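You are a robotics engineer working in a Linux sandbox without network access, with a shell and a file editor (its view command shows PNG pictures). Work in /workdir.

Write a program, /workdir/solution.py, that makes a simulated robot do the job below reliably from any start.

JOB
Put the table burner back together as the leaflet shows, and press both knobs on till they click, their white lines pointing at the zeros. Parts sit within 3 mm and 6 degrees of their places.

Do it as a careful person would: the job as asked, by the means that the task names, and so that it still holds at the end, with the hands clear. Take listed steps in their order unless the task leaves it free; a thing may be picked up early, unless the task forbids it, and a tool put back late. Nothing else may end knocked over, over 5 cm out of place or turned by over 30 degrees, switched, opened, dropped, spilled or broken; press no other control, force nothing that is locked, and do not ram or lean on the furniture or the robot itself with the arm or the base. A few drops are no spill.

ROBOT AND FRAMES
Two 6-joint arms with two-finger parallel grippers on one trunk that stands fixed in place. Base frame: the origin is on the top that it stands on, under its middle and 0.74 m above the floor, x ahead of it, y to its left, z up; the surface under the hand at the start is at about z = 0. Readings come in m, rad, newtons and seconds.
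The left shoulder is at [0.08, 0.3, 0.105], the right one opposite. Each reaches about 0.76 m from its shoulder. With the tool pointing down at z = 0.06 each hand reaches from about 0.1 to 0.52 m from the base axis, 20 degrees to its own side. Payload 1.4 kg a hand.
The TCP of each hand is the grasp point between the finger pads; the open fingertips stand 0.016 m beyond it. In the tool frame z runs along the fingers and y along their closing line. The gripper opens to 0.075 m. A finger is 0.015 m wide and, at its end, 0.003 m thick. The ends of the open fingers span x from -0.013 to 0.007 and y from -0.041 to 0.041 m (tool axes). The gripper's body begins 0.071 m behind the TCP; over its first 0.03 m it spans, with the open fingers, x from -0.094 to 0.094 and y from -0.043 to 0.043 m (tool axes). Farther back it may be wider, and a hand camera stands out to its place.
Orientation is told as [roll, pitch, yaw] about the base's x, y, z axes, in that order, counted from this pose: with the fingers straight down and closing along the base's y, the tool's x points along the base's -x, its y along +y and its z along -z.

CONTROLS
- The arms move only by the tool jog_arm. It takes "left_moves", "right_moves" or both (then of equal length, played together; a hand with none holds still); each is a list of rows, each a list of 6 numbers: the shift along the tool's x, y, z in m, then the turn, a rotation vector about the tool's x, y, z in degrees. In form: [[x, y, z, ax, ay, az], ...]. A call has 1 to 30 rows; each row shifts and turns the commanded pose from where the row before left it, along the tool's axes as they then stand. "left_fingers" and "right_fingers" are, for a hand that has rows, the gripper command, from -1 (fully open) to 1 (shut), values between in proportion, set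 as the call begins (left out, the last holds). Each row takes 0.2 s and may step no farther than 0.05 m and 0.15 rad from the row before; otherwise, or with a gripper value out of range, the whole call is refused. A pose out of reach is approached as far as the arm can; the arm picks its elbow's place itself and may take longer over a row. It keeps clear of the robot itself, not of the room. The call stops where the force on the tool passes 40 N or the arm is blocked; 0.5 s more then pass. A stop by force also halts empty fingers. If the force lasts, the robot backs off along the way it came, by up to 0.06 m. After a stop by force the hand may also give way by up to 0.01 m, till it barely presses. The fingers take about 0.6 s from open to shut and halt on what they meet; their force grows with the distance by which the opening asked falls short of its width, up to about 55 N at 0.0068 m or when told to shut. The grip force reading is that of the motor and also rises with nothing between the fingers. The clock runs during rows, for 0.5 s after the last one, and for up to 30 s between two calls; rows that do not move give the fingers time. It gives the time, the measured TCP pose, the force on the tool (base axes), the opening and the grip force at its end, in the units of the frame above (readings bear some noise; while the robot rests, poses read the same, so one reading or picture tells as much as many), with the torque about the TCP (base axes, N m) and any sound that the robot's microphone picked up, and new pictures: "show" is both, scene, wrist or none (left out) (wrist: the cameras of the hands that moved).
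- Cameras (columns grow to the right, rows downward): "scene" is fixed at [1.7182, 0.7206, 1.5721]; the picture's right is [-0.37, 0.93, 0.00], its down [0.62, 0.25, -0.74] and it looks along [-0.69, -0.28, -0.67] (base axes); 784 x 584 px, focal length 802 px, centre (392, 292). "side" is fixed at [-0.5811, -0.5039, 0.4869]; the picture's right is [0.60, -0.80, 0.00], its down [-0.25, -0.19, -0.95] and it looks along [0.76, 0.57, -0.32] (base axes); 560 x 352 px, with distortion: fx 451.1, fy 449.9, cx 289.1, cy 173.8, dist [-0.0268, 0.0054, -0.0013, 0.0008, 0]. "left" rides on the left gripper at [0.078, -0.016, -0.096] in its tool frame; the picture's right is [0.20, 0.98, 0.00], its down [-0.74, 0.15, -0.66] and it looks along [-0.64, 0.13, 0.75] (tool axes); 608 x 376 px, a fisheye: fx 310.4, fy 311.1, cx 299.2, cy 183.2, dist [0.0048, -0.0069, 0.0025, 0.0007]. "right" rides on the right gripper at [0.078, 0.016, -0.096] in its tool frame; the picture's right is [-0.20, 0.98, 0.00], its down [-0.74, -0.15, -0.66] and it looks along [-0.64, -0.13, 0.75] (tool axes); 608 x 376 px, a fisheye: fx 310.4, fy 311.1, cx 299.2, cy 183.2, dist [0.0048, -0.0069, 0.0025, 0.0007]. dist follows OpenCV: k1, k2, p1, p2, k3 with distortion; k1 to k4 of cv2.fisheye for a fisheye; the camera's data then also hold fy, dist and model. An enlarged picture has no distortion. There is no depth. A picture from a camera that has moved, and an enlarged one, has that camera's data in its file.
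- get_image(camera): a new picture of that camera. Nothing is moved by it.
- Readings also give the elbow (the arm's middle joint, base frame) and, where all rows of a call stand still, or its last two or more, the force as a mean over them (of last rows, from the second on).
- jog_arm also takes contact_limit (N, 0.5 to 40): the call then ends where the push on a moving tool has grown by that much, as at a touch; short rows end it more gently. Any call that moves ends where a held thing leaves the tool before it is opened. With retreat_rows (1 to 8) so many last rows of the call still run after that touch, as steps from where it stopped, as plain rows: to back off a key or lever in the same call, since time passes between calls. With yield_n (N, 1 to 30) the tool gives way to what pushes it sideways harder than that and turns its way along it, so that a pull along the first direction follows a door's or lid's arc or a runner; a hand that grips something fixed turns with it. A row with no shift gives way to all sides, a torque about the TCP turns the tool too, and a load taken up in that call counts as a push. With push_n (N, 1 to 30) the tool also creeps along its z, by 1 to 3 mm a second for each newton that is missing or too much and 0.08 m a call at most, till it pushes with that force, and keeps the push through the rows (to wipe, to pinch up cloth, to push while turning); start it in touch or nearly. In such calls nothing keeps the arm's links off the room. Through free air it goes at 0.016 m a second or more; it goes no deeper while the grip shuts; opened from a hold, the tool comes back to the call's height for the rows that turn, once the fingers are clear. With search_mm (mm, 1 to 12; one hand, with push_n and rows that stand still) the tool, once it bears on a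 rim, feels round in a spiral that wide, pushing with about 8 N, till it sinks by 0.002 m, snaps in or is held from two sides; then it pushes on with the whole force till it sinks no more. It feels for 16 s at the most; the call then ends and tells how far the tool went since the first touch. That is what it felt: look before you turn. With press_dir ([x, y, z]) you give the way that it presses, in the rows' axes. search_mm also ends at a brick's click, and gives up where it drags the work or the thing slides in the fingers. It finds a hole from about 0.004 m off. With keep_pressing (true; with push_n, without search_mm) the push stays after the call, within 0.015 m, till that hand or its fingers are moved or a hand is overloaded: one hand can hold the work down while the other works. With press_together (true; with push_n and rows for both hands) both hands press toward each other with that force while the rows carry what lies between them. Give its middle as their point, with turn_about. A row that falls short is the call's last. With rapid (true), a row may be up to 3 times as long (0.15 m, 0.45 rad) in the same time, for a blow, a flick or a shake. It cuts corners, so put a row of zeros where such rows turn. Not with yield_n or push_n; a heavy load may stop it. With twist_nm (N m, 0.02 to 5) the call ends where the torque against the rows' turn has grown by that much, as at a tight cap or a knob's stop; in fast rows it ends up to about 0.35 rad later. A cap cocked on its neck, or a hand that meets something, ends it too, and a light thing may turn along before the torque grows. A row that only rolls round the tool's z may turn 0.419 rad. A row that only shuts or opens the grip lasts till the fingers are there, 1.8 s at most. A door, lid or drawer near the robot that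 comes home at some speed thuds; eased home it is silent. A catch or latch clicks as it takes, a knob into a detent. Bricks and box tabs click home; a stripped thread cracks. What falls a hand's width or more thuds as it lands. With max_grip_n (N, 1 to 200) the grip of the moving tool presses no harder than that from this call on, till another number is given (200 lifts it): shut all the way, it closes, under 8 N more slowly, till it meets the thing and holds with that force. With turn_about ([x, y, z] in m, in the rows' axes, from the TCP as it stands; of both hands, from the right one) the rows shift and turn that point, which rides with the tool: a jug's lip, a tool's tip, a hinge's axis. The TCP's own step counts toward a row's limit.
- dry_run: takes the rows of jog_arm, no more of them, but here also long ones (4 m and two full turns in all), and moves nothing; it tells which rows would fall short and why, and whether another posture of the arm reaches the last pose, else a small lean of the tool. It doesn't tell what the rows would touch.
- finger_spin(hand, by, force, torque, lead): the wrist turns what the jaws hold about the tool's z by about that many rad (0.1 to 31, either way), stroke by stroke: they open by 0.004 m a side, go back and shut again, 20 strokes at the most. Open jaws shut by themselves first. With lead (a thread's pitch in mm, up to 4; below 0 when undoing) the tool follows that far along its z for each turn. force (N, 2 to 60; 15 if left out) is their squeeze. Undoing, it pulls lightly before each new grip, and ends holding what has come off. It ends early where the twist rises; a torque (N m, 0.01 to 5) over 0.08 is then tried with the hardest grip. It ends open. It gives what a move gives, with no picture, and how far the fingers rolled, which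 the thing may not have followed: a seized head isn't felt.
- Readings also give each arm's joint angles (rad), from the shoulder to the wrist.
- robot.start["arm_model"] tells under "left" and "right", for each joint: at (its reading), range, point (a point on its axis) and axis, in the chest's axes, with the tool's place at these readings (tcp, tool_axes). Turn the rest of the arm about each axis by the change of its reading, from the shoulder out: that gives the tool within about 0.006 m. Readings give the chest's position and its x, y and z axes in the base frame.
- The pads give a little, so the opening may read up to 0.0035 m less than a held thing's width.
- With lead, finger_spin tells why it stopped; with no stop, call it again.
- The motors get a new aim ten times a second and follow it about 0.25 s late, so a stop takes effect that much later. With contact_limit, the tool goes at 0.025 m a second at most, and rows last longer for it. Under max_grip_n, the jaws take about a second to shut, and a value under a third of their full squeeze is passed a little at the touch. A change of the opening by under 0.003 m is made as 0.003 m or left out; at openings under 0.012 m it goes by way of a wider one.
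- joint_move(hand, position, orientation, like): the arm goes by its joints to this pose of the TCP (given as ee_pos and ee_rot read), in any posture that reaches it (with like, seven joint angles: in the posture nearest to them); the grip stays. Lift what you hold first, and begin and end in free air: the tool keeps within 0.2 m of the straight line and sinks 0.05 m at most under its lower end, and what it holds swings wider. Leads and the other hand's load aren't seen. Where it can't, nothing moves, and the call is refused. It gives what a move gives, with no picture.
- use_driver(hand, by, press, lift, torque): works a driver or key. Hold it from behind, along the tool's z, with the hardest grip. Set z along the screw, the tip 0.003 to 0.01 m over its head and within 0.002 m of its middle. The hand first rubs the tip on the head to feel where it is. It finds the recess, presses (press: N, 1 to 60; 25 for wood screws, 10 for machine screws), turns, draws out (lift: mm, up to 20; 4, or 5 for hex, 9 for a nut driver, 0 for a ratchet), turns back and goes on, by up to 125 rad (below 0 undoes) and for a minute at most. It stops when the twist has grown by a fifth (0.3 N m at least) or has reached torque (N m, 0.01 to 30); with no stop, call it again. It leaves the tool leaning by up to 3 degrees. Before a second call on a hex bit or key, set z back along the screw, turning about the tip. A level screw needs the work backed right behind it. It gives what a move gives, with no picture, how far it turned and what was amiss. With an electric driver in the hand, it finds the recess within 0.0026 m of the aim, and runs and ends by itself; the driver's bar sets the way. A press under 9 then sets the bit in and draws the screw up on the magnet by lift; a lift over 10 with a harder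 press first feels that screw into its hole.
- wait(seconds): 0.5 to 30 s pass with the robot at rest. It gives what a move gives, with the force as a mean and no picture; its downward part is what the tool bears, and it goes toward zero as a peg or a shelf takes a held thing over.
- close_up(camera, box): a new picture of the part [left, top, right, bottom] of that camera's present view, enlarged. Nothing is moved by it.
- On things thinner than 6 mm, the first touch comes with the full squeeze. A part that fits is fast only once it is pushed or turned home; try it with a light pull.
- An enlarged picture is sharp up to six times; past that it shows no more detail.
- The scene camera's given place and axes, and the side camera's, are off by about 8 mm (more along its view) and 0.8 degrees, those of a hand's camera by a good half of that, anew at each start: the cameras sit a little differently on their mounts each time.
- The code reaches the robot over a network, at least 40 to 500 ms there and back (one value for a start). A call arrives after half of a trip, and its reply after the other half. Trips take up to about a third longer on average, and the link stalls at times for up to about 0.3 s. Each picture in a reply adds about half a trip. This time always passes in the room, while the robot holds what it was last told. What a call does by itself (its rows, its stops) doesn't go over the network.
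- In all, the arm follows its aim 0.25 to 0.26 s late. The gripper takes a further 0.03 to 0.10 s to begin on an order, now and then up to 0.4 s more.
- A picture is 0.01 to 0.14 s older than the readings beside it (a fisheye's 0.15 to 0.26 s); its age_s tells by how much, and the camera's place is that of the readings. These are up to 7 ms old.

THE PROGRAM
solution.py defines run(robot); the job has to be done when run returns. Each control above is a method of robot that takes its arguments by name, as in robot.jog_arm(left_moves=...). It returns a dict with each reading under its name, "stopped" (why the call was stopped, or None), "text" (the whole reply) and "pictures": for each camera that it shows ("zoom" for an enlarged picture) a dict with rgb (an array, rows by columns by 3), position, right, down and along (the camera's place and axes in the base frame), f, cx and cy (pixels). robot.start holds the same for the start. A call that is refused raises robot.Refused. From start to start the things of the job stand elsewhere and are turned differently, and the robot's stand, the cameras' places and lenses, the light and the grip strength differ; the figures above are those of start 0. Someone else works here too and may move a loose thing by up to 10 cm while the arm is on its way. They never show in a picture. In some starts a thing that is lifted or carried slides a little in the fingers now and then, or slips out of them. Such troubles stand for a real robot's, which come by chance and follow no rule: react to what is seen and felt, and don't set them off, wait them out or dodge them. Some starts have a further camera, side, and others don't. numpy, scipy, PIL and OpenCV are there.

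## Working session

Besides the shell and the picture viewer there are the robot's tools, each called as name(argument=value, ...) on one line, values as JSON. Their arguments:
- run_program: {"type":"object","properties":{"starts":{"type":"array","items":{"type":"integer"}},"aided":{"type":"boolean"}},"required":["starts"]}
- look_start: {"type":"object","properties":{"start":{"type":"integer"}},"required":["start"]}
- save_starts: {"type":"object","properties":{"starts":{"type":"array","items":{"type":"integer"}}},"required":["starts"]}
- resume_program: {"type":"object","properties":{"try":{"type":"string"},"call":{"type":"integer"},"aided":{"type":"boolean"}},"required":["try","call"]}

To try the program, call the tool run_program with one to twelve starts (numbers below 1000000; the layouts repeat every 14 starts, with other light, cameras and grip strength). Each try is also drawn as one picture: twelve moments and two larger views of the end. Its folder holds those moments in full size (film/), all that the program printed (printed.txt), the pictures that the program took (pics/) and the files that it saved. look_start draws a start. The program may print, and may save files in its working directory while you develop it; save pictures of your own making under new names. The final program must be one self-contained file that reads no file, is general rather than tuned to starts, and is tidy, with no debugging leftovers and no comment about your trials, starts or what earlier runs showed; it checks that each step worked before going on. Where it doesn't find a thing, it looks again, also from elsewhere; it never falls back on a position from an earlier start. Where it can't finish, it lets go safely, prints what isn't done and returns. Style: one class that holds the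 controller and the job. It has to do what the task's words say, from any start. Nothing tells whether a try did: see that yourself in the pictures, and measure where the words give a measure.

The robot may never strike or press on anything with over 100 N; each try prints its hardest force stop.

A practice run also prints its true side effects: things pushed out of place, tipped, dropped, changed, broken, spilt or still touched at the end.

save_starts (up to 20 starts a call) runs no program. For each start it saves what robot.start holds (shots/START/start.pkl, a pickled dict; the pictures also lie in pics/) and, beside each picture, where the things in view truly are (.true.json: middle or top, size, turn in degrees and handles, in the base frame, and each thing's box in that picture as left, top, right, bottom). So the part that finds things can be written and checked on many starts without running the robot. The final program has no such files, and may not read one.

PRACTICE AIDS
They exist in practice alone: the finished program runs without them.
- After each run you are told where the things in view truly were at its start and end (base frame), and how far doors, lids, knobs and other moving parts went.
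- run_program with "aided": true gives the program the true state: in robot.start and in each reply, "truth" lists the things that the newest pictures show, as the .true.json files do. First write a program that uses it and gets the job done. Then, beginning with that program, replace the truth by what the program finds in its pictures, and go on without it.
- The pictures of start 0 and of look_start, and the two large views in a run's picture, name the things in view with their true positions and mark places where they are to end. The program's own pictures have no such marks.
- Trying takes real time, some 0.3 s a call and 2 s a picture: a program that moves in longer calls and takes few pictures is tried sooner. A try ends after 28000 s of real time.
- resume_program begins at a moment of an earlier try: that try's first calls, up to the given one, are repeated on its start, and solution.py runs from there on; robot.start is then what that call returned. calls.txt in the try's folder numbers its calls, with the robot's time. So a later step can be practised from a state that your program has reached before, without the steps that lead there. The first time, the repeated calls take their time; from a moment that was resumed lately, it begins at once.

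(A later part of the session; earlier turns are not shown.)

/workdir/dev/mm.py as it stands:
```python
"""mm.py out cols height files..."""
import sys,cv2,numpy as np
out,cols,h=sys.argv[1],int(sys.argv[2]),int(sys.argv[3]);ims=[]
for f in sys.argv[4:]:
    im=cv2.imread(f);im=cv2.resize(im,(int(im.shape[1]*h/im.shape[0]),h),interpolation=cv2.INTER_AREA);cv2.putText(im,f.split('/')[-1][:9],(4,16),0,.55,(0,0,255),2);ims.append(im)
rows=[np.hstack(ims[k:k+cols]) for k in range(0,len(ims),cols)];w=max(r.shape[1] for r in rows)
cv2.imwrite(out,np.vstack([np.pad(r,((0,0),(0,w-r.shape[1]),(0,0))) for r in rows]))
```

run_program(starts=[136,137,138,139,140,141,142,143,144,145,146,147])

```text
start 136: the program ran to its end; ended at 737 s after 464 calls; force stops 0; side effects: none; picture: runs/030_start136/film.png
truly, at the start (base frame, m): table burner middle [0.338, 0.1, 0.033], turned -103.0 degrees; drip ring middle [0.274, 0.549, 0.011], turned -100.0 degrees; large burner body middle [0.44, 0.39, 0.022], turned -100.0 degrees; large flame crown middle [0.4, -0.17, 0.012], turned -90.0 degrees; large burner cap middle [0.275, 0.42, 0.011], turned -100.0 degrees; pan support middle [0.428, 0.516, 0.031], turned -100.0 degrees; drip ring middle [0.293, -0.297, 0.011], turned -90.0 degrees; small burner body middle [0.485, -0.17, 0.022], turned -90.0 degrees; small flame crown middle [0.357, 0.405, 0.012], turned -100.0 degrees; small burner cap middle [0.317, -0.17, 0.011], turned -90.0 degrees; pan support middle [0.45, -0.292, 0.031], turned -90.0 degrees; gas knob middle [0.213, 0.455, 0.016], turned -65.0 degrees; right burner tray middle [0.375, -0.245, 0.007], turned -90.0 degrees; left burner tray middle [0.345, 0.484, 0.007], turned -100.0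 degrees; burner leaflet middle [0.645, 0.1, 0.133], turned -90.0 degrees; red staff t-shirt middle [0.188, -0.537, 0.044], its own corners (two of the hem, then the upper outer ends) [[0.179, -0.443, 0.005], [0.207, -0.547, 0.002], [0.058, -0.456, 0.012], [0.247, -0.467, 0.001]], the middle of its top edge [0.155, -0.648, 0.005], 12% lying open
truly, at the end (base frame, m): table burner middle [0.338, 0.1, 0.033], turned -103.0 degrees; drip ring middle [0.384, 0.171, 0.057], turned 166.0 degrees; large burner body middle [0.383, 0.17, 0.052], turned -158.0 degrees; large burner cap middle [0.383, 0.17, 0.082], turned -128.0 degrees; pan support middle [0.382, 0.171, 0.071], turned 167.0 degrees; drip ring middle [0.347, 0.018, 0.057], turned 47.0 degrees; small burner body middle [0.347, 0.018, 0.052], turned 92.0 degrees; small flame crown middle [0.347, 0.017, 0.073], turned 36.0 degrees; small burner cap middle [0.347, 0.017, 0.082], turned -12.0 degrees; pan support middle [0.348, 0.018, 0.071], turned -13.0 degrees; gas knob middle [0.278, 0.195, 0.065], turned -104.0 degrees; gas knob middle [0.242, 0.043, 0.065], turned -103.0 degrees; red staff t-shirt middle [0.188, -0.537, 0.044], its own corners (two of the hem, then the upper outer ends) [[0.179, -0.443, 0.005], [0.207, -0.547, 0.002], [0.058, -0.456, 0.012], [0.247, -0.467, 0.001]], the middle of its top edge [0.155, -0.648, 0.005], 12% lying open; left burner tray middle [0.345, 0.483, 0.007], turned -100.0 degrees; right burner tray middle [0.375, -0.245, 0.007], turned -90.0 degrees; wash arm middle [0.297, 0.448, -0.231], turned 0.0 degrees
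Setback: the knob needs another grip.
The burner is put together.

start 137: the program ran to its end; ended at 660 s after 410 calls; force stops 0; side effects: none; picture: runs/030_start137/film.png
truly, at the start (base frame, m): table burner middle [0.276, 0.045, 0.033], turned -150.0 degrees; drip ring middle [0.276, 0.429, 0.011], turned -88.0 degrees; large burner body middle [0.473, 0.31, 0.022], turned -88.0 degrees; large flame crown middle [0.4, -0.22, 0.012], turned -90.0 degrees; large burner cap middle [0.305, 0.303, 0.011], turned -88.0 degrees; pan support middle [0.433, 0.43, 0.031], turned -88.0 degrees; drip ring middle [0.293, -0.347, 0.011], turned -90.0 degrees; small burner body middle [0.485, -0.22, 0.022], turned -90.0 degrees; small flame crown middle [0.388, 0.306, 0.012], turned -88.0 degrees; small burner cap middle [0.317, -0.22, 0.011], turned -90.0 degrees; pan support middle [0.45, -0.342, 0.031], turned -90.0 degrees; gas knob middle [0.237, 0.324, 0.016], turned -53.0 degrees; gas knob middle [0.156, -0.235, 0.012], turned -63.0 degrees; right burner tray middle [0.375, -0.295, 0.007], turned -90.0 degrees; left burner tray middle [0.36, 0.38, 0.007], turned -88.0 degrees; burner leaflet middle [0.645, 0.05, 0.133], turned -90.0 degrees
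truly, at the end (base frame, m): table burner middle [0.276, 0.045, 0.033], turned -150.0 degrees; drip ring middle [0.221, -0.018, 0.057], turned -100.0 degrees; large burner body middle [0.357, 0.059, 0.052], turned -119.0 degrees; large flame crown middle [0.358, 0.059, 0.073], turned -31.0 degrees; large burner cap middle [0.358, 0.059, 0.082], turned -164.0 degrees; pan support middle [0.358, 0.06, 0.071], turned -150.0 degrees; drip ring middle [0.358, 0.059, 0.057], turned 61.0 degrees; small burner body middle [0.222, -0.018, 0.052], turned -106.0 degrees; small flame crown middle [0.222, -0.018, 0.073], turned 47.0 degrees; small burner cap middle [0.222, -0.019, 0.082], turned 149.0 degrees; pan support middle [0.222, -0.018, 0.071], turned 30.0 degrees; gas knob middle [0.168, 0.076, 0.065], turned -150.0 degrees; gas knob middle [0.304, 0.153, 0.065], turned -151.0 degrees; red staff t-shirt middle [0.188, -0.587, 0.044], its own corners (two of the hem, then the upper outer ends) [[0.179, -0.493, 0.005], [0.207, -0.597, 0.002], [0.058, -0.506, 0.012], [0.247, -0.517, 0.001]], the middle of its top edge [0.155, -0.698, 0.005], 12% lying open; left burner tray middle [0.36, 0.38, 0.007], turned -88.0 degrees; right burner tray middle [0.375, -0.295, 0.007], turned -90.0 degrees
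The burner is put together.

start 138: the program ran to its end; ended at 804 s after 429 calls; force stops 0; side effects: none; picture: runs/030_start138/film.png
truly, at the start (base frame, m): table burner middle [0.268, 0.093, 0.033], turned 167.0 degrees; drip ring middle [0.256, 0.481, 0.011], turned -91.0 degrees; large burner body middle [0.446, 0.351, 0.022], turned -91.0 degrees; large flame crown middle [0.382, -0.234, 0.012], turned -86.0 degrees; large burner cap middle [0.278, 0.354, 0.011], turned -91.0 degrees; pan support middle [0.412, 0.474, 0.031], turned -91.0 degrees; drip ring middle [0.284, -0.368, 0.011], turned -86.0 degrees; small burner body middle [0.467, -0.228, 0.022], turned -86.0 degrees; small flame crown middle [0.361, 0.353, 0.012], turned -91.0 degrees; small burner cap middle [0.299, -0.239, 0.011], turned -86.0 degrees; pan support middle [0.44, -0.352, 0.031], turned -86.0 degrees; gas knob middle [0.211, 0.378, 0.016], turned -56.0 degrees; gas knob middle [0.234, -0.267, 0.016], turned -121.0 degrees; right burner tray middle [0.362, -0.31, 0.007], turned -86.0 degrees; left burner tray middle [0.337, 0.428, 0.007], turned -91.0 degrees; burner leaflet middle [0.637, 0.068, 0.133], turned -87.0 degrees
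truly, at the end (base frame, m): table burner middle [0.268, 0.093, 0.033], turned 167.0 degrees; drip ring middle [0.338, 0.049, 0.057], turned 168.0 degrees; large burner body middle [0.338, 0.048, 0.052], turned 180.0 degrees; large flame crown middle [0.339, 0.047, 0.073], turned -23.0 degrees; large burner cap middle [0.338, 0.047, 0.082], turned 15.0 degrees; pan support middle [0.186, 0.083, 0.071], turned 167.0 degrees; drip ring middle [0.186, 0.084, 0.057], turned -58.0 degrees; small burner body middle [0.186, 0.084, 0.052], turned -24.0 degrees; small flame crown middle [0.185, 0.084, 0.073], turned -149.0 degrees; small burner cap middle [0.185, 0.083, 0.082], turned 173.0 degrees; pan support middle [0.338, 0.048, 0.071], turned -13.0 degrees; gas knob middle [0.21, 0.188, 0.065], turned 167.0 degrees; gas knob middle [0.362, 0.153, 0.065], turned 167.0 degrees; left burner tray middle [0.337, 0.428, 0.007], turned -91.0 degrees; red staff t-shirt middle [0.188, -0.587, 0.044], its own corners (two of the hem, then the upper outer ends) [[0.179, -0.493, 0.005], [0.207, -0.597, 0.002], [0.058, -0.506, 0.012], [0.247, -0.517, 0.001]], the middle of its top edge [0.155, -0.698, 0.005], 12% lying open; right burner tray middle [0.362, -0.31, 0.007], turned -86.0 degrees
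The burner is put together.

start 139: the program ran to its end; ended at 679 s after 421 calls; force stops 0; side effects: none; picture: runs/030_start139/film.png
truly, at the start (base frame, m): table burner middle [0.296, 0.051, 0.033], turned 166.0 degrees; drip ring middle [0.221, 0.47, 0.011], turned -90.0 degrees; large burner body middle [0.414, 0.344, 0.022], turned -90.0 degrees; large flame crown middle [0.339, -0.181, 0.012], turned -87.0 degrees; large burner cap middle [0.246, 0.343, 0.011], turned -90.0 degrees; pan support middle [0.378, 0.465, 0.031], turned -90.0 degrees; drip ring middle [0.238, -0.313, 0.011], turned -87.0 degrees; small burner body middle [0.424, -0.177, 0.022], turned -87.0 degrees; small flame crown middle [0.329, 0.343, 0.012], turned -90.0 degrees; small burner cap middle [0.256, -0.185, 0.011], turned -87.0 degrees; pan support middle [0.395, -0.3, 0.031], turned -87.0 degrees; gas knob middle [0.179, 0.366, 0.016], turned -55.0 degrees; gas knob middle [0.183, -0.199, 0.016], turned -144.0 degrees; right burner tray middle [0.318, -0.257, 0.007], turned -87.0 degrees; left burner tray middle [0.304, 0.418, 0.007], turned -90.0 degrees; burner leaflet middle [0.595, 0.1, 0.133], turned -90.0 degrees
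truly, at the end (base frame, m): table burner middle [0.296, 0.051, 0.033], turned 166.0 degrees; drip ring middle [0.213, 0.042, 0.057], turned 168.0 degrees; large burner body middle [0.365, 0.004, 0.052], turned 166.0 degrees; large flame crown middle [0.365, 0.005, 0.073], turned -131.0 degrees; large burner cap middle [0.366, 0.005, 0.082], turned 16.0 degrees; pan support middle [0.365, 0.005, 0.071], turned 166.0 degrees; drip ring middle [0.366, 0.004, 0.057], turned 68.0 degrees; small flame crown middle [0.214, 0.043, 0.073], turned 31.0 degrees; small burner cap middle [0.215, 0.043, 0.082], turned 5.0 degrees; pan support middle [0.214, 0.043, 0.071], turned -14.0 degrees; gas knob middle [0.392, 0.11, 0.065], turned 167.0 degrees; gas knob middle [0.24, 0.147, 0.065], turned 166.0 degrees; left burner tray middle [0.304, 0.418, 0.007], turned -90.0 degrees; red staff t-shirt middle [0.138, -0.537, 0.044], its own corners (two of the hem, then the upper outer ends) [[0.129, -0.443, 0.005], [0.157, -0.547, 0.002], [0.008, -0.456, 0.012], [0.197, -0.467, 0.001]], the middle of its top edge [0.105, -0.648, 0.005], 12% lying open; right burner tray middle [0.318, -0.257, 0.007], turned -87.0 degrees; wash arm middle [0.247, 0.448, -0.231], turned 0.0 degrees
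The burner is put together.

start 140: the program ran to its end; ended at 726 s after 439 calls; force stops 0; side effects: none; picture: runs/030_start140/film.png
truly, at the start (base frame, m): table burner middle [0.29, 0.1, 0.033], turned -60.0 degrees; drip ring middle [0.241, 0.541, 0.011], turned -98.0 degrees; large burner body middle [0.413, 0.388, 0.022], turned -98.0 degrees; large flame crown middle [0.333, -0.173, 0.012], turned -89.0 degrees; large burner cap middle [0.247, 0.412, 0.011], turned -98.0 degrees; pan support middle [0.396, 0.514, 0.031], turned -98.0 degrees; drip ring middle [0.229, -0.302, 0.011], turned -89.0 degrees; small burner body middle [0.418, -0.171, 0.022], turned -89.0 degrees; small flame crown middle [0.329, 0.4, 0.012], turned -98.0 degrees; small burner cap middle [0.25, -0.174, 0.011], turned -89.0 degrees; pan support middle [0.385, -0.294, 0.031], turned -89.0 degrees; gas knob middle [0.184, 0.444, 0.016], turned -63.0 degrees; gas knob middle [0.184, -0.198, 0.016], turned -124.0 degrees; right burner tray middle [0.31, -0.248, 0.007], turned -89.0 degrees; left burner tray middle [0.315, 0.478, 0.007], turned -98.0 degrees; burner leaflet middle [0.595, 0.1, 0.133], turned -90.0 degrees
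truly, at the end (base frame, m): table burner middle [0.29, 0.1, 0.033], turned -60.0 degrees; drip ring middle [0.276, 0.182, 0.057], turned 167.0 degrees; large burner body middle [0.275, 0.182, 0.052], turned -38.0 degrees; large flame crown middle [0.276, 0.182, 0.073], turned -29.0 degrees; large burner cap middle [0.276, 0.181, 0.082], turned 172.0 degrees; pan support middle [0.276, 0.182, 0.071], turned 30.0 degrees; drip ring middle [0.353, 0.047, 0.057], turned 65.0 degrees; small burner body middle [0.352, 0.046, 0.052], turned -44.0 degrees; small flame crown middle [0.352, 0.046, 0.073], turned -84.0 degrees; small burner cap middle [0.352, 0.045, 0.082], turned 121.0 degrees; pan support middle [0.352, 0.046, 0.071], turned -60.0 degrees; gas knob middle [0.182, 0.128, 0.065], turned -61.0 degrees; gas knob middle [0.259, -0.007, 0.065], turned -60.0 degrees; left burner tray middle [0.315, 0.478, 0.007], turned -98.0 degrees; red staff t-shirt middle [0.138, -0.537, 0.044], its own corners (two of the hem, then the upper outer ends) [[0.129, -0.443, 0.005], [0.157, -0.547, 0.002], [0.008, -0.456, 0.012], [0.197, -0.467, 0.001]], the middle of its top edge [0.105, -0.648, 0.005], 12% lying open; right burner tray middle [0.31, -0.248, 0.007], turned -89.0 degrees
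Setback: the small flame crown isn't where it was seen before.
The burner is put together.

start 141: the program ran to its end; ended at 778 s after 437 calls; force stops 0; side effects: none; picture: runs/030_start141/film.png
truly, at the start (base frame, m): table burner middle [0.309, 0.059, 0.033], turned -165.0 degrees; drip ring middle [0.269, 0.406, 0.011], turned -88.0 degrees; large burner body middle [0.466, 0.287, 0.022], turned -88.0 degrees; large flame crown middle [0.41, -0.247, 0.012], turned -86.0 degrees; large burner cap middle [0.298, 0.28, 0.011], turned -88.0 degrees; pan support middle [0.426, 0.408, 0.031], turned -88.0 degrees; drip ring middle [0.313, -0.382, 0.011], turned -86.0 degrees; small burner body middle [0.494, -0.24, 0.022], turned -86.0 degrees; small flame crown middle [0.381, 0.284, 0.012], turned -88.0 degrees; small burner cap middle [0.327, -0.253, 0.011], turned -86.0 degrees; pan support middle [0.469, -0.365, 0.031], turned -86.0 degrees; gas knob middle [0.231, 0.3, 0.016], turned -53.0 degrees; gas knob middle [0.144, -0.249, 0.012], turned 127.0 degrees; right burner tray middle [0.391, -0.324, 0.007], turned -86.0 degrees; left burner tray middle [0.353, 0.357, 0.007], turned -88.0 degrees; burner leaflet middle [0.645, 0.05, 0.133], turned -90.0 degrees
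truly, at the end (base frame, m): table burner middle [0.309, 0.059, 0.033], turned -165.0 degrees; drip ring middle [0.392, 0.053, 0.057], turned 136.0 degrees; large burner body middle [0.391, 0.053, 0.052], turned -74.0 degrees; large flame crown middle [0.391, 0.052, 0.073], turned -27.0 degrees; large burner cap middle [0.391, 0.052, 0.082], turned -43.0 degrees; pan support middle [0.392, 0.052, 0.071], turned -165.0 degrees; drip ring middle [0.24, 0.014, 0.057], turned -106.0 degrees; small burner body middle [0.241, 0.013, 0.052], turned 138.0 degrees; small flame crown middle [0.241, 0.013, 0.073], turned 16.0 degrees; small burner cap middle [0.241, 0.013, 0.082], turned 154.0 degrees; pan support middle [0.241, 0.012, 0.071], turned 15.0 degrees; gas knob middle [0.364, 0.157, 0.065], turned -165.0 degrees; gas knob middle [0.213, 0.117, 0.065], turned -165.0 degrees; red staff t-shirt middle [0.188, -0.587, 0.044], its own corners (two of the hem, then the upper outer ends) [[0.179, -0.493, 0.005], [0.207, -0.597, 0.002], [0.058, -0.506, 0.012], [0.247, -0.517, 0.001]], the middle of its top edge [0.155, -0.698, 0.005], 12% lying open; left burner tray middle [0.353, 0.357, 0.007], turned -88.0 degrees; right burner tray middle [0.391, -0.323, 0.007], turned -86.0 degrees
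Setback: the drip ring isn't where it was seen before.
The burner is put together.

start 142: the program ran to its end; ended at 621 s after 407 calls; force stops 0; side effects: none; picture: runs/030_start142/film.png
truly, at the start (base frame, m): table burner middle [0.303, 0.062, 0.033], turned 159.0 degrees; drip ring middle [0.27, 0.451, 0.011], turned -88.0 degrees; large burner body middle [0.467, 0.333, 0.022], turned -88.0 degrees; large flame crown middle [0.39, -0.225, 0.012], turned -91.0 degrees; large burner cap middle [0.299, 0.326, 0.011], turned -88.0 degrees; pan support middle [0.427, 0.453, 0.031], turned -88.0 degrees; drip ring middle [0.281, -0.351, 0.011], turned -91.0 degrees; small burner body middle [0.475, -0.227, 0.022], turned -91.0 degrees; small flame crown middle [0.382, 0.329, 0.012], turned -88.0 degrees; small burner cap middle [0.307, -0.224, 0.011], turned -91.0 degrees; pan support middle [0.438, -0.348, 0.031], turned -91.0 degrees; gas knob middle [0.231, 0.346, 0.016], turned -53.0 degrees; gas knob middle [0.253, -0.252, 0.016], turned 90.0 degrees; right burner tray middle [0.364, -0.3, 0.007], turned -91.0 degrees; left burner tray middle [0.354, 0.403, 0.007], turned -88.0 degrees; burner leaflet middle [0.649, 0.092, 0.133], turned -90.0 degrees
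truly, at the end (base frame, m): table burner middle [0.303, 0.062, 0.033], turned 159.0 degrees; drip ring middle [0.221, 0.065, 0.057], turned 144.0 degrees; large burner body middle [0.366, 0.009, 0.052], turned -124.0 degrees; large flame crown middle [0.366, 0.009, 0.073], turned 143.0 degrees; large burner cap middle [0.366, 0.009, 0.082], turned -48.0 degrees; pan support middle [0.22, 0.065, 0.071], turned 159.0 degrees; drip ring middle [0.366, 0.008, 0.057], turned 55.0 degrees; small burner body middle [0.22, 0.064, 0.052], turned 128.0 degrees; small flame crown middle [0.22, 0.064, 0.073], turned 56.0 degrees; small burner cap middle [0.221, 0.064, 0.082], turned 8.0 degrees; pan support middle [0.366, 0.008, 0.071], turned -21.0 degrees; gas knob middle [0.404, 0.109, 0.065], turned 159.0 degrees; gas knob middle [0.259, 0.165, 0.065], turned 160.0 degrees; red staff t-shirt middle [0.188, -0.587, 0.044], its own corners (two of the hem, then the upper outer ends) [[0.179, -0.493, 0.005], [0.207, -0.597, 0.002], [0.058, -0.506, 0.012], [0.247, -0.517, 0.001]], the middle of its top edge [0.155, -0.698, 0.005], 12% lying open; left burner tray middle [0.354, 0.403, 0.007], turned -88.0 degrees; right burner tray middle [0.364, -0.3, 0.007], turned -91.0 degrees
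The burner is put together.

start 143: the program ran to its end; ended at 744 s after 445 calls; force stops 0; side effects: none; picture: runs/030_start143/film.png
truly, at the start (base frame, m): table burner middle [0.363, 0.137, 0.033], turned -179.0 degrees; drip ring middle [0.269, 0.478, 0.011], turned -86.0 degrees; large burner body middle [0.469, 0.364, 0.022], turned -86.0 degrees; large flame crown middle [0.39, -0.195, 0.012], turned -92.0 degrees; large burner cap middle [0.301, 0.353, 0.011], turned -86.0 degrees; pan support middle [0.426, 0.484, 0.031], turned -86.0 degrees; drip ring middle [0.279, -0.319, 0.011], turned -92.0 degrees; small burner body middle [0.475, -0.198, 0.022], turned -92.0 degrees; small flame crown middle [0.384, 0.359, 0.012], turned -86.0 degrees; small burner cap middle [0.307, -0.193, 0.011], turned -92.0 degrees; pan support middle [0.437, -0.319, 0.031], turned -92.0 degrees; gas knob middle [0.233, 0.371, 0.016], turned -51.0 degrees; gas knob middle [0.248, -0.206, 0.016], turned -116.0 degrees; right burner tray middle [0.363, -0.27, 0.007], turned -92.0 degrees; left burner tray middle [0.354, 0.432, 0.007], turned -86.0 degrees; burner leaflet middle [0.645, 0.1, 0.133], turned -90.0 degrees
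truly, at the end (base frame, m): table burner middle [0.363, 0.137, 0.033], turned -179.0 degrees; drip ring middle [0.442, 0.111, 0.057], turned 141.0 degrees; large burner body middle [0.442, 0.111, 0.052], turned -130.0 degrees; large flame crown middle [0.442, 0.111, 0.073], turned -1.0 degrees; large burner cap middle [0.442, 0.11, 0.082], turned -145.0 degrees; pan support middle [0.442, 0.11, 0.071], turned -179.0 degrees; drip ring middle [0.286, 0.108, 0.057], turned 61.0 degrees; small burner body middle [0.286, 0.108, 0.052], turned -32.0 degrees; small flame crown middle [0.286, 0.109, 0.073], turned -160.0 degrees; small burner cap middle [0.286, 0.109, 0.082], turned -13.0 degrees; pan support middle [0.286, 0.108, 0.071], turned 1.0 degrees; gas knob middle [0.284, 0.216, 0.065], turned -180.0 degrees; gas knob middle [0.44, 0.218, 0.065], turned -179.0 degrees; red staff t-shirt middle [0.188, -0.537, 0.044], its own corners (two of the hem, then the upper outer ends) [[0.179, -0.443, 0.005], [0.207, -0.547, 0.002], [0.058, -0.456, 0.012], [0.247, -0.467, 0.001]], the middle of its top edge [0.155, -0.648, 0.005], 12% lying open; left burner tray middle [0.354, 0.432, 0.007], turned -86.0 degrees; right burner tray middle [0.363, -0.27, 0.007], turned -92.0 degrees
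Setback: the small burner body slipped out of the right hand.
Setback: the small burner cap isn't where it was seen before.
The burner is put together.

start 144: the program ran to its end; ended at 867 s after 461 calls; force stops 0; side effects: none; picture: runs/030_start144/film.png
truly, at the start (base frame, m): table burner middle [0.263, 0.039, 0.033], turned 173.0 degrees; drip ring middle [0.272, 0.419, 0.011], turned -97.0 degrees; large burner body middle [0.448, 0.27, 0.022], turned -97.0 degrees; large flame crown middle [0.393, -0.218, 0.012], turned -96.0 degrees; large burner cap middle [0.281, 0.29, 0.011], turned -97.0 degrees; pan support middle [0.427, 0.396, 0.031], turned -97.0 degrees; drip ring middle [0.274, -0.334, 0.011], turned -96.0 degrees; small burner body middle [0.478, -0.227, 0.022], turned -96.0 degrees; small flame crown middle [0.363, 0.28, 0.012], turned -97.0 degrees; small burner cap middle [0.31, -0.21, 0.011], turned -96.0 degrees; pan support middle [0.43, -0.345, 0.031], turned -96.0 degrees; gas knob middle [0.217, 0.321, 0.016], turned -62.0 degrees; gas knob middle [0.249, -0.244, 0.016], turned -86.0 degrees; right burner tray middle [0.361, -0.29, 0.007], turned -96.0 degrees; left burner tray middle [0.347, 0.358, 0.007], turned -97.0 degrees; burner leaflet middle [0.639, 0.117, 0.133], turned -90.0 degrees
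truly, at the end (base frame, m): table burner middle [0.263, 0.039, 0.033], turned 173.0 degrees; drip ring middle [0.338, 0.002, 0.057], turned 101.0 degrees; large burner body middle [0.338, 0.002, 0.052], turned -149.0 degrees; large flame crown middle [0.338, 0.002, 0.073], turned 17.0 degrees; large burner cap middle [0.338, 0.002, 0.082], turned -164.0 degrees; pan support middle [0.182, 0.021, 0.071], turned 173.0 degrees; drip ring middle [0.182, 0.022, 0.057], turned -9.0 degrees; small burner body middle [0.183, 0.021, 0.052], turned -42.0 degrees; small flame crown middle [0.182, 0.021, 0.073], turned 32.0 degrees; small burner cap middle [0.182, 0.022, 0.082], turned 137.0 degrees; pan support middle [0.339, 0.003, 0.071], turned 173.0 degrees; gas knob middle [0.196, 0.128, 0.065], turned 173.0 degrees; gas knob middle [0.351, 0.109, 0.065], turned 174.0 degrees; red staff t-shirt middle [0.188, -0.587, 0.044], its own corners (two of the hem, then the upper outer ends) [[0.179, -0.493, 0.005], [0.207, -0.597, 0.002], [0.058, -0.506, 0.012], [0.247, -0.517, 0.001]], the middle of its top edge [0.155, -0.698, 0.005], 12% lying open; left burner tray middle [0.347, 0.358, 0.007], turned -97.0 degrees; right burner tray middle [0.361, -0.29, 0.007], turned -96.0 degrees
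Setback: the drip ring isn't where it was seen before.
The burner is put together.

start 145: the program ran to its end; ended at 578 s after 391 calls; force stops 0; side effects: none; picture: runs/030_start145/film.png
truly, at the start (base frame, m): table burner middle [0.321, 0.044, 0.033], turned -130.0 degrees; drip ring middle [0.246, 0.455, 0.011], turned -86.0 degrees; large burner body middle [0.447, 0.342, 0.022], turned -86.0 degrees; large flame crown middle [0.385, -0.226, 0.012], turned -90.0 degrees; large burner cap middle [0.279, 0.33, 0.011], turned -86.0 degrees; pan support middle [0.403, 0.461, 0.031], turned -86.0 degrees; drip ring middle [0.277, -0.352, 0.011], turned -90.0 degrees; small burner body middle [0.47, -0.226, 0.022], turned -90.0 degrees; small flame crown middle [0.362, 0.336, 0.012], turned -86.0 degrees; small burner cap middle [0.302, -0.225, 0.011], turned -90.0 degrees; pan support middle [0.434, -0.348, 0.031], turned -90.0 degrees; gas knob middle [0.211, 0.348, 0.016], turned -51.0 degrees; gas knob middle [0.242, -0.268, 0.016], turned -171.0 degrees; right burner tray middle [0.359, -0.3, 0.007], turned -90.0 degrees; left burner tray middle [0.332, 0.409, 0.007], turned -86.0 degrees; burner leaflet middle [0.645, 0.028, 0.133], turned -90.0 degrees
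truly, at the end (base frame, m): table burner middle [0.321, 0.044, 0.033], turned -130.0 degrees; drip ring middle [0.394, 0.087, 0.057], turned 170.0 degrees; large burner body middle [0.393, 0.085, 0.052], turned -126.0 degrees; large flame crown middle [0.393, 0.085, 0.073], turned -120.0 degrees; large burner cap middle [0.392, 0.085, 0.082], turned -171.0 degrees; pan support middle [0.394, 0.085, 0.071], turned -130.0 degrees; drip ring middle [0.293, -0.035, 0.057], turned 49.0 degrees; small burner body middle [0.292, -0.033, 0.052], turned -56.0 degrees; small flame crown middle [0.292, -0.033, 0.073], turned 157.0 degrees; small burner cap middle [0.292, -0.033, 0.082], turned -131.0 degrees; pan support middle [0.292, -0.034, 0.071], turned -40.0 degrees; gas knob middle [0.31, 0.155, 0.065], turned -130.0 degrees; gas knob middle [0.21, 0.036, 0.065], turned -130.0 degrees; red staff t-shirt middle [0.188, -0.587, 0.044], its own corners (two of the hem, then the upper outer ends) [[0.179, -0.493, 0.005], [0.207, -0.597, 0.002], [0.058, -0.506, 0.012], [0.247, -0.517, 0.001]], the middle of its top edge [0.155, -0.698, 0.005], 12% lying open; left burner tray middle [0.332, 0.409, 0.007], turned -86.0 degrees; right burner tray middle [0.359, -0.3, 0.007], turned -90.0 degrees
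The burner is put together.

start 146: the program ran to its end; ended at 620 s after 400 calls; force stops 0; side effects: none; picture: runs/030_start146/film.png
truly, at the start (base frame, m): table burner middle [0.288, 0.021, 0.033], turned 21.0 degrees; drip ring middle [0.269, 0.41, 0.011], turned -87.0 degrees; large burner body middle [0.467, 0.293, 0.022], turned -87.0 degrees; large flame crown middle [0.401, -0.256, 0.012], turned -95.0 degrees; large burner cap middle [0.299, 0.285, 0.011], turned -87.0 degrees; pan support middle [0.427, 0.413, 0.031], turned -87.0 degrees; drip ring middle [0.283, -0.372, 0.011], turned -95.0 degrees; small burner body middle [0.486, -0.264, 0.022], turned -95.0 degrees; small flame crown middle [0.382, 0.289, 0.012], turned -87.0 degrees; small burner cap middle [0.319, -0.248, 0.011], turned -95.0 degrees; pan support middle [0.44, -0.382, 0.031], turned -95.0 degrees; gas knob middle [0.231, 0.304, 0.016], turned -52.0 degrees; gas knob middle [0.239, -0.251, 0.016], turned -126.0 degrees; right burner tray middle [0.369, -0.328, 0.007], turned -95.0 degrees; left burner tray middle [0.354, 0.362, 0.007], turned -87.0 degrees; burner leaflet middle [0.645, 0.05, 0.133], turned -90.0 degrees
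truly, at the end (base frame, m): table burner middle [0.288, 0.021, 0.033], turned 21.0 degrees; drip ring middle [0.352, 0.075, 0.057], turned 130.0 degrees; large burner body middle [0.205, 0.019, 0.052], turned 53.0 degrees; large flame crown middle [0.205, 0.02, 0.073], turned -14.0 degrees; large burner cap middle [0.205, 0.019, 0.082], turned 39.0 degrees; pan support middle [0.351, 0.075, 0.071], turned -159.0 degrees; drip ring middle [0.204, 0.021, 0.057], turned -79.0 degrees; small burner body middle [0.352, 0.075, 0.052], turned -43.0 degrees; small flame crown middle [0.353, 0.075, 0.073], turned -141.0 degrees; small burner cap middle [0.353, 0.074, 0.082], turned -106.0 degrees; pan support middle [0.205, 0.02, 0.071], turned 20.0 degrees; gas knob middle [0.389, -0.026, 0.065], turned 20.0 degrees; gas knob middle [0.243, -0.081, 0.065], turned 21.0 degrees; red staff t-shirt middle [0.188, -0.587, 0.044], its own corners (two of the hem, then the upper outer ends) [[0.179, -0.493, 0.005], [0.207, -0.597, 0.002], [0.058, -0.506, 0.012], [0.247, -0.517, 0.001]], the middle of its top edge [0.155, -0.698, 0.005], 12% lying open; left burner tray middle [0.354, 0.362, 0.007], turned -87.0 degrees; right burner tray middle [0.369, -0.328, 0.007], turned -95.0 degrees
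The burner is put together.

start 147: the program ran to its end; ended at 667 s after 431 calls; force stops 0; side effects: none; picture: runs/030_start147/film.png
truly, at the start (base frame, m): table burner middle [0.295, -0.06, 0.033], turned -140.0 degrees; drip ring middle [0.265, 0.409, 0.011], turned -102.0 degrees; large burner body middle [0.426, 0.245, 0.022], turned -102.0 degrees; large flame crown middle [0.4, -0.32, 0.012], turned -90.0 degrees; large burner cap middle [0.262, 0.28, 0.011], turned -102.0 degrees; pan support middle [0.417, 0.371, 0.031], turned -102.0 degrees; drip ring middle [0.293, -0.447, 0.011], turned -90.0 degrees; small burner body middle [0.485, -0.32, 0.022], turned -90.0 degrees; small flame crown middle [0.343, 0.262, 0.012], turned -102.0 degrees; small burner cap middle [0.317, -0.32, 0.011], turned -90.0 degrees; pan support middle [0.45, -0.442, 0.031], turned -90.0 degrees; gas knob middle [0.201, 0.316, 0.016], turned -67.0 degrees; gas knob middle [0.171, -0.373, 0.012], turned 41.0 degrees; left burner tray middle [0.334, 0.341, 0.007], turned -102.0 degrees; right burner tray middle [0.375, -0.395, 0.007], turned -90.0 degrees; burner leaflet middle [0.645, -0.05, 0.133], turned -90.0 degrees
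truly, at the end (base frame, m): table burner middle [0.295, -0.06, 0.033], turned -140.0 degrees; drip ring middle [0.373, -0.031, 0.057], turned 87.0 degrees; large burner body middle [0.374, -0.032, 0.052], turned 177.0 degrees; large flame crown middle [0.374, -0.032, 0.073], turned 115.0 degrees; large burner cap middle [0.374, -0.032, 0.082], turned -62.0 degrees; pan support middle [0.374, -0.032, 0.071], turned 130.0 degrees; drip ring middle [0.254, -0.132, 0.057], turned 57.0 degrees; small burner body middle [0.254, -0.132, 0.052], turned -5.0 degrees; small flame crown middle [0.254, -0.132, 0.073], turned 177.0 degrees; small burner cap middle [0.255, -0.132, 0.082], turned 100.0 degrees; pan support middle [0.253, -0.131, 0.071], turned 40.0 degrees; gas knob middle [0.304, 0.051, 0.065], turned -140.0 degrees; gas knob middle [0.184, -0.048, 0.065], turned -141.0 degrees; left burner tray middle [0.334, 0.341, 0.007], turned -102.0 degrees; right burner tray middle [0.375, -0.395, 0.007], turned -90.0 degrees; red staff t-shirt middle [0.188, -0.687, 0.044], its own corners (two of the hem, then the upper outer ends) [[0.179, -0.593, 0.005], [0.207, -0.697, 0.002], [0.058, -0.606, 0.012], [0.247, -0.617, 0.001]], the middle of its top edge [0.155, -0.798, 0.005], 12% lying open
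The burner is put together.
```

```bash
cd /workdir; cmp solution.py runs/030_start136/solution.py && cd dev && python mm.py o.png 4 380 $(for s in 136 139; do ls ../runs/030_start$s/pics/*.png | tail -3; ls ../runs/030_start$s/pics/*.png | tail -9 | head -1; done)
```

```text
(no output)
```

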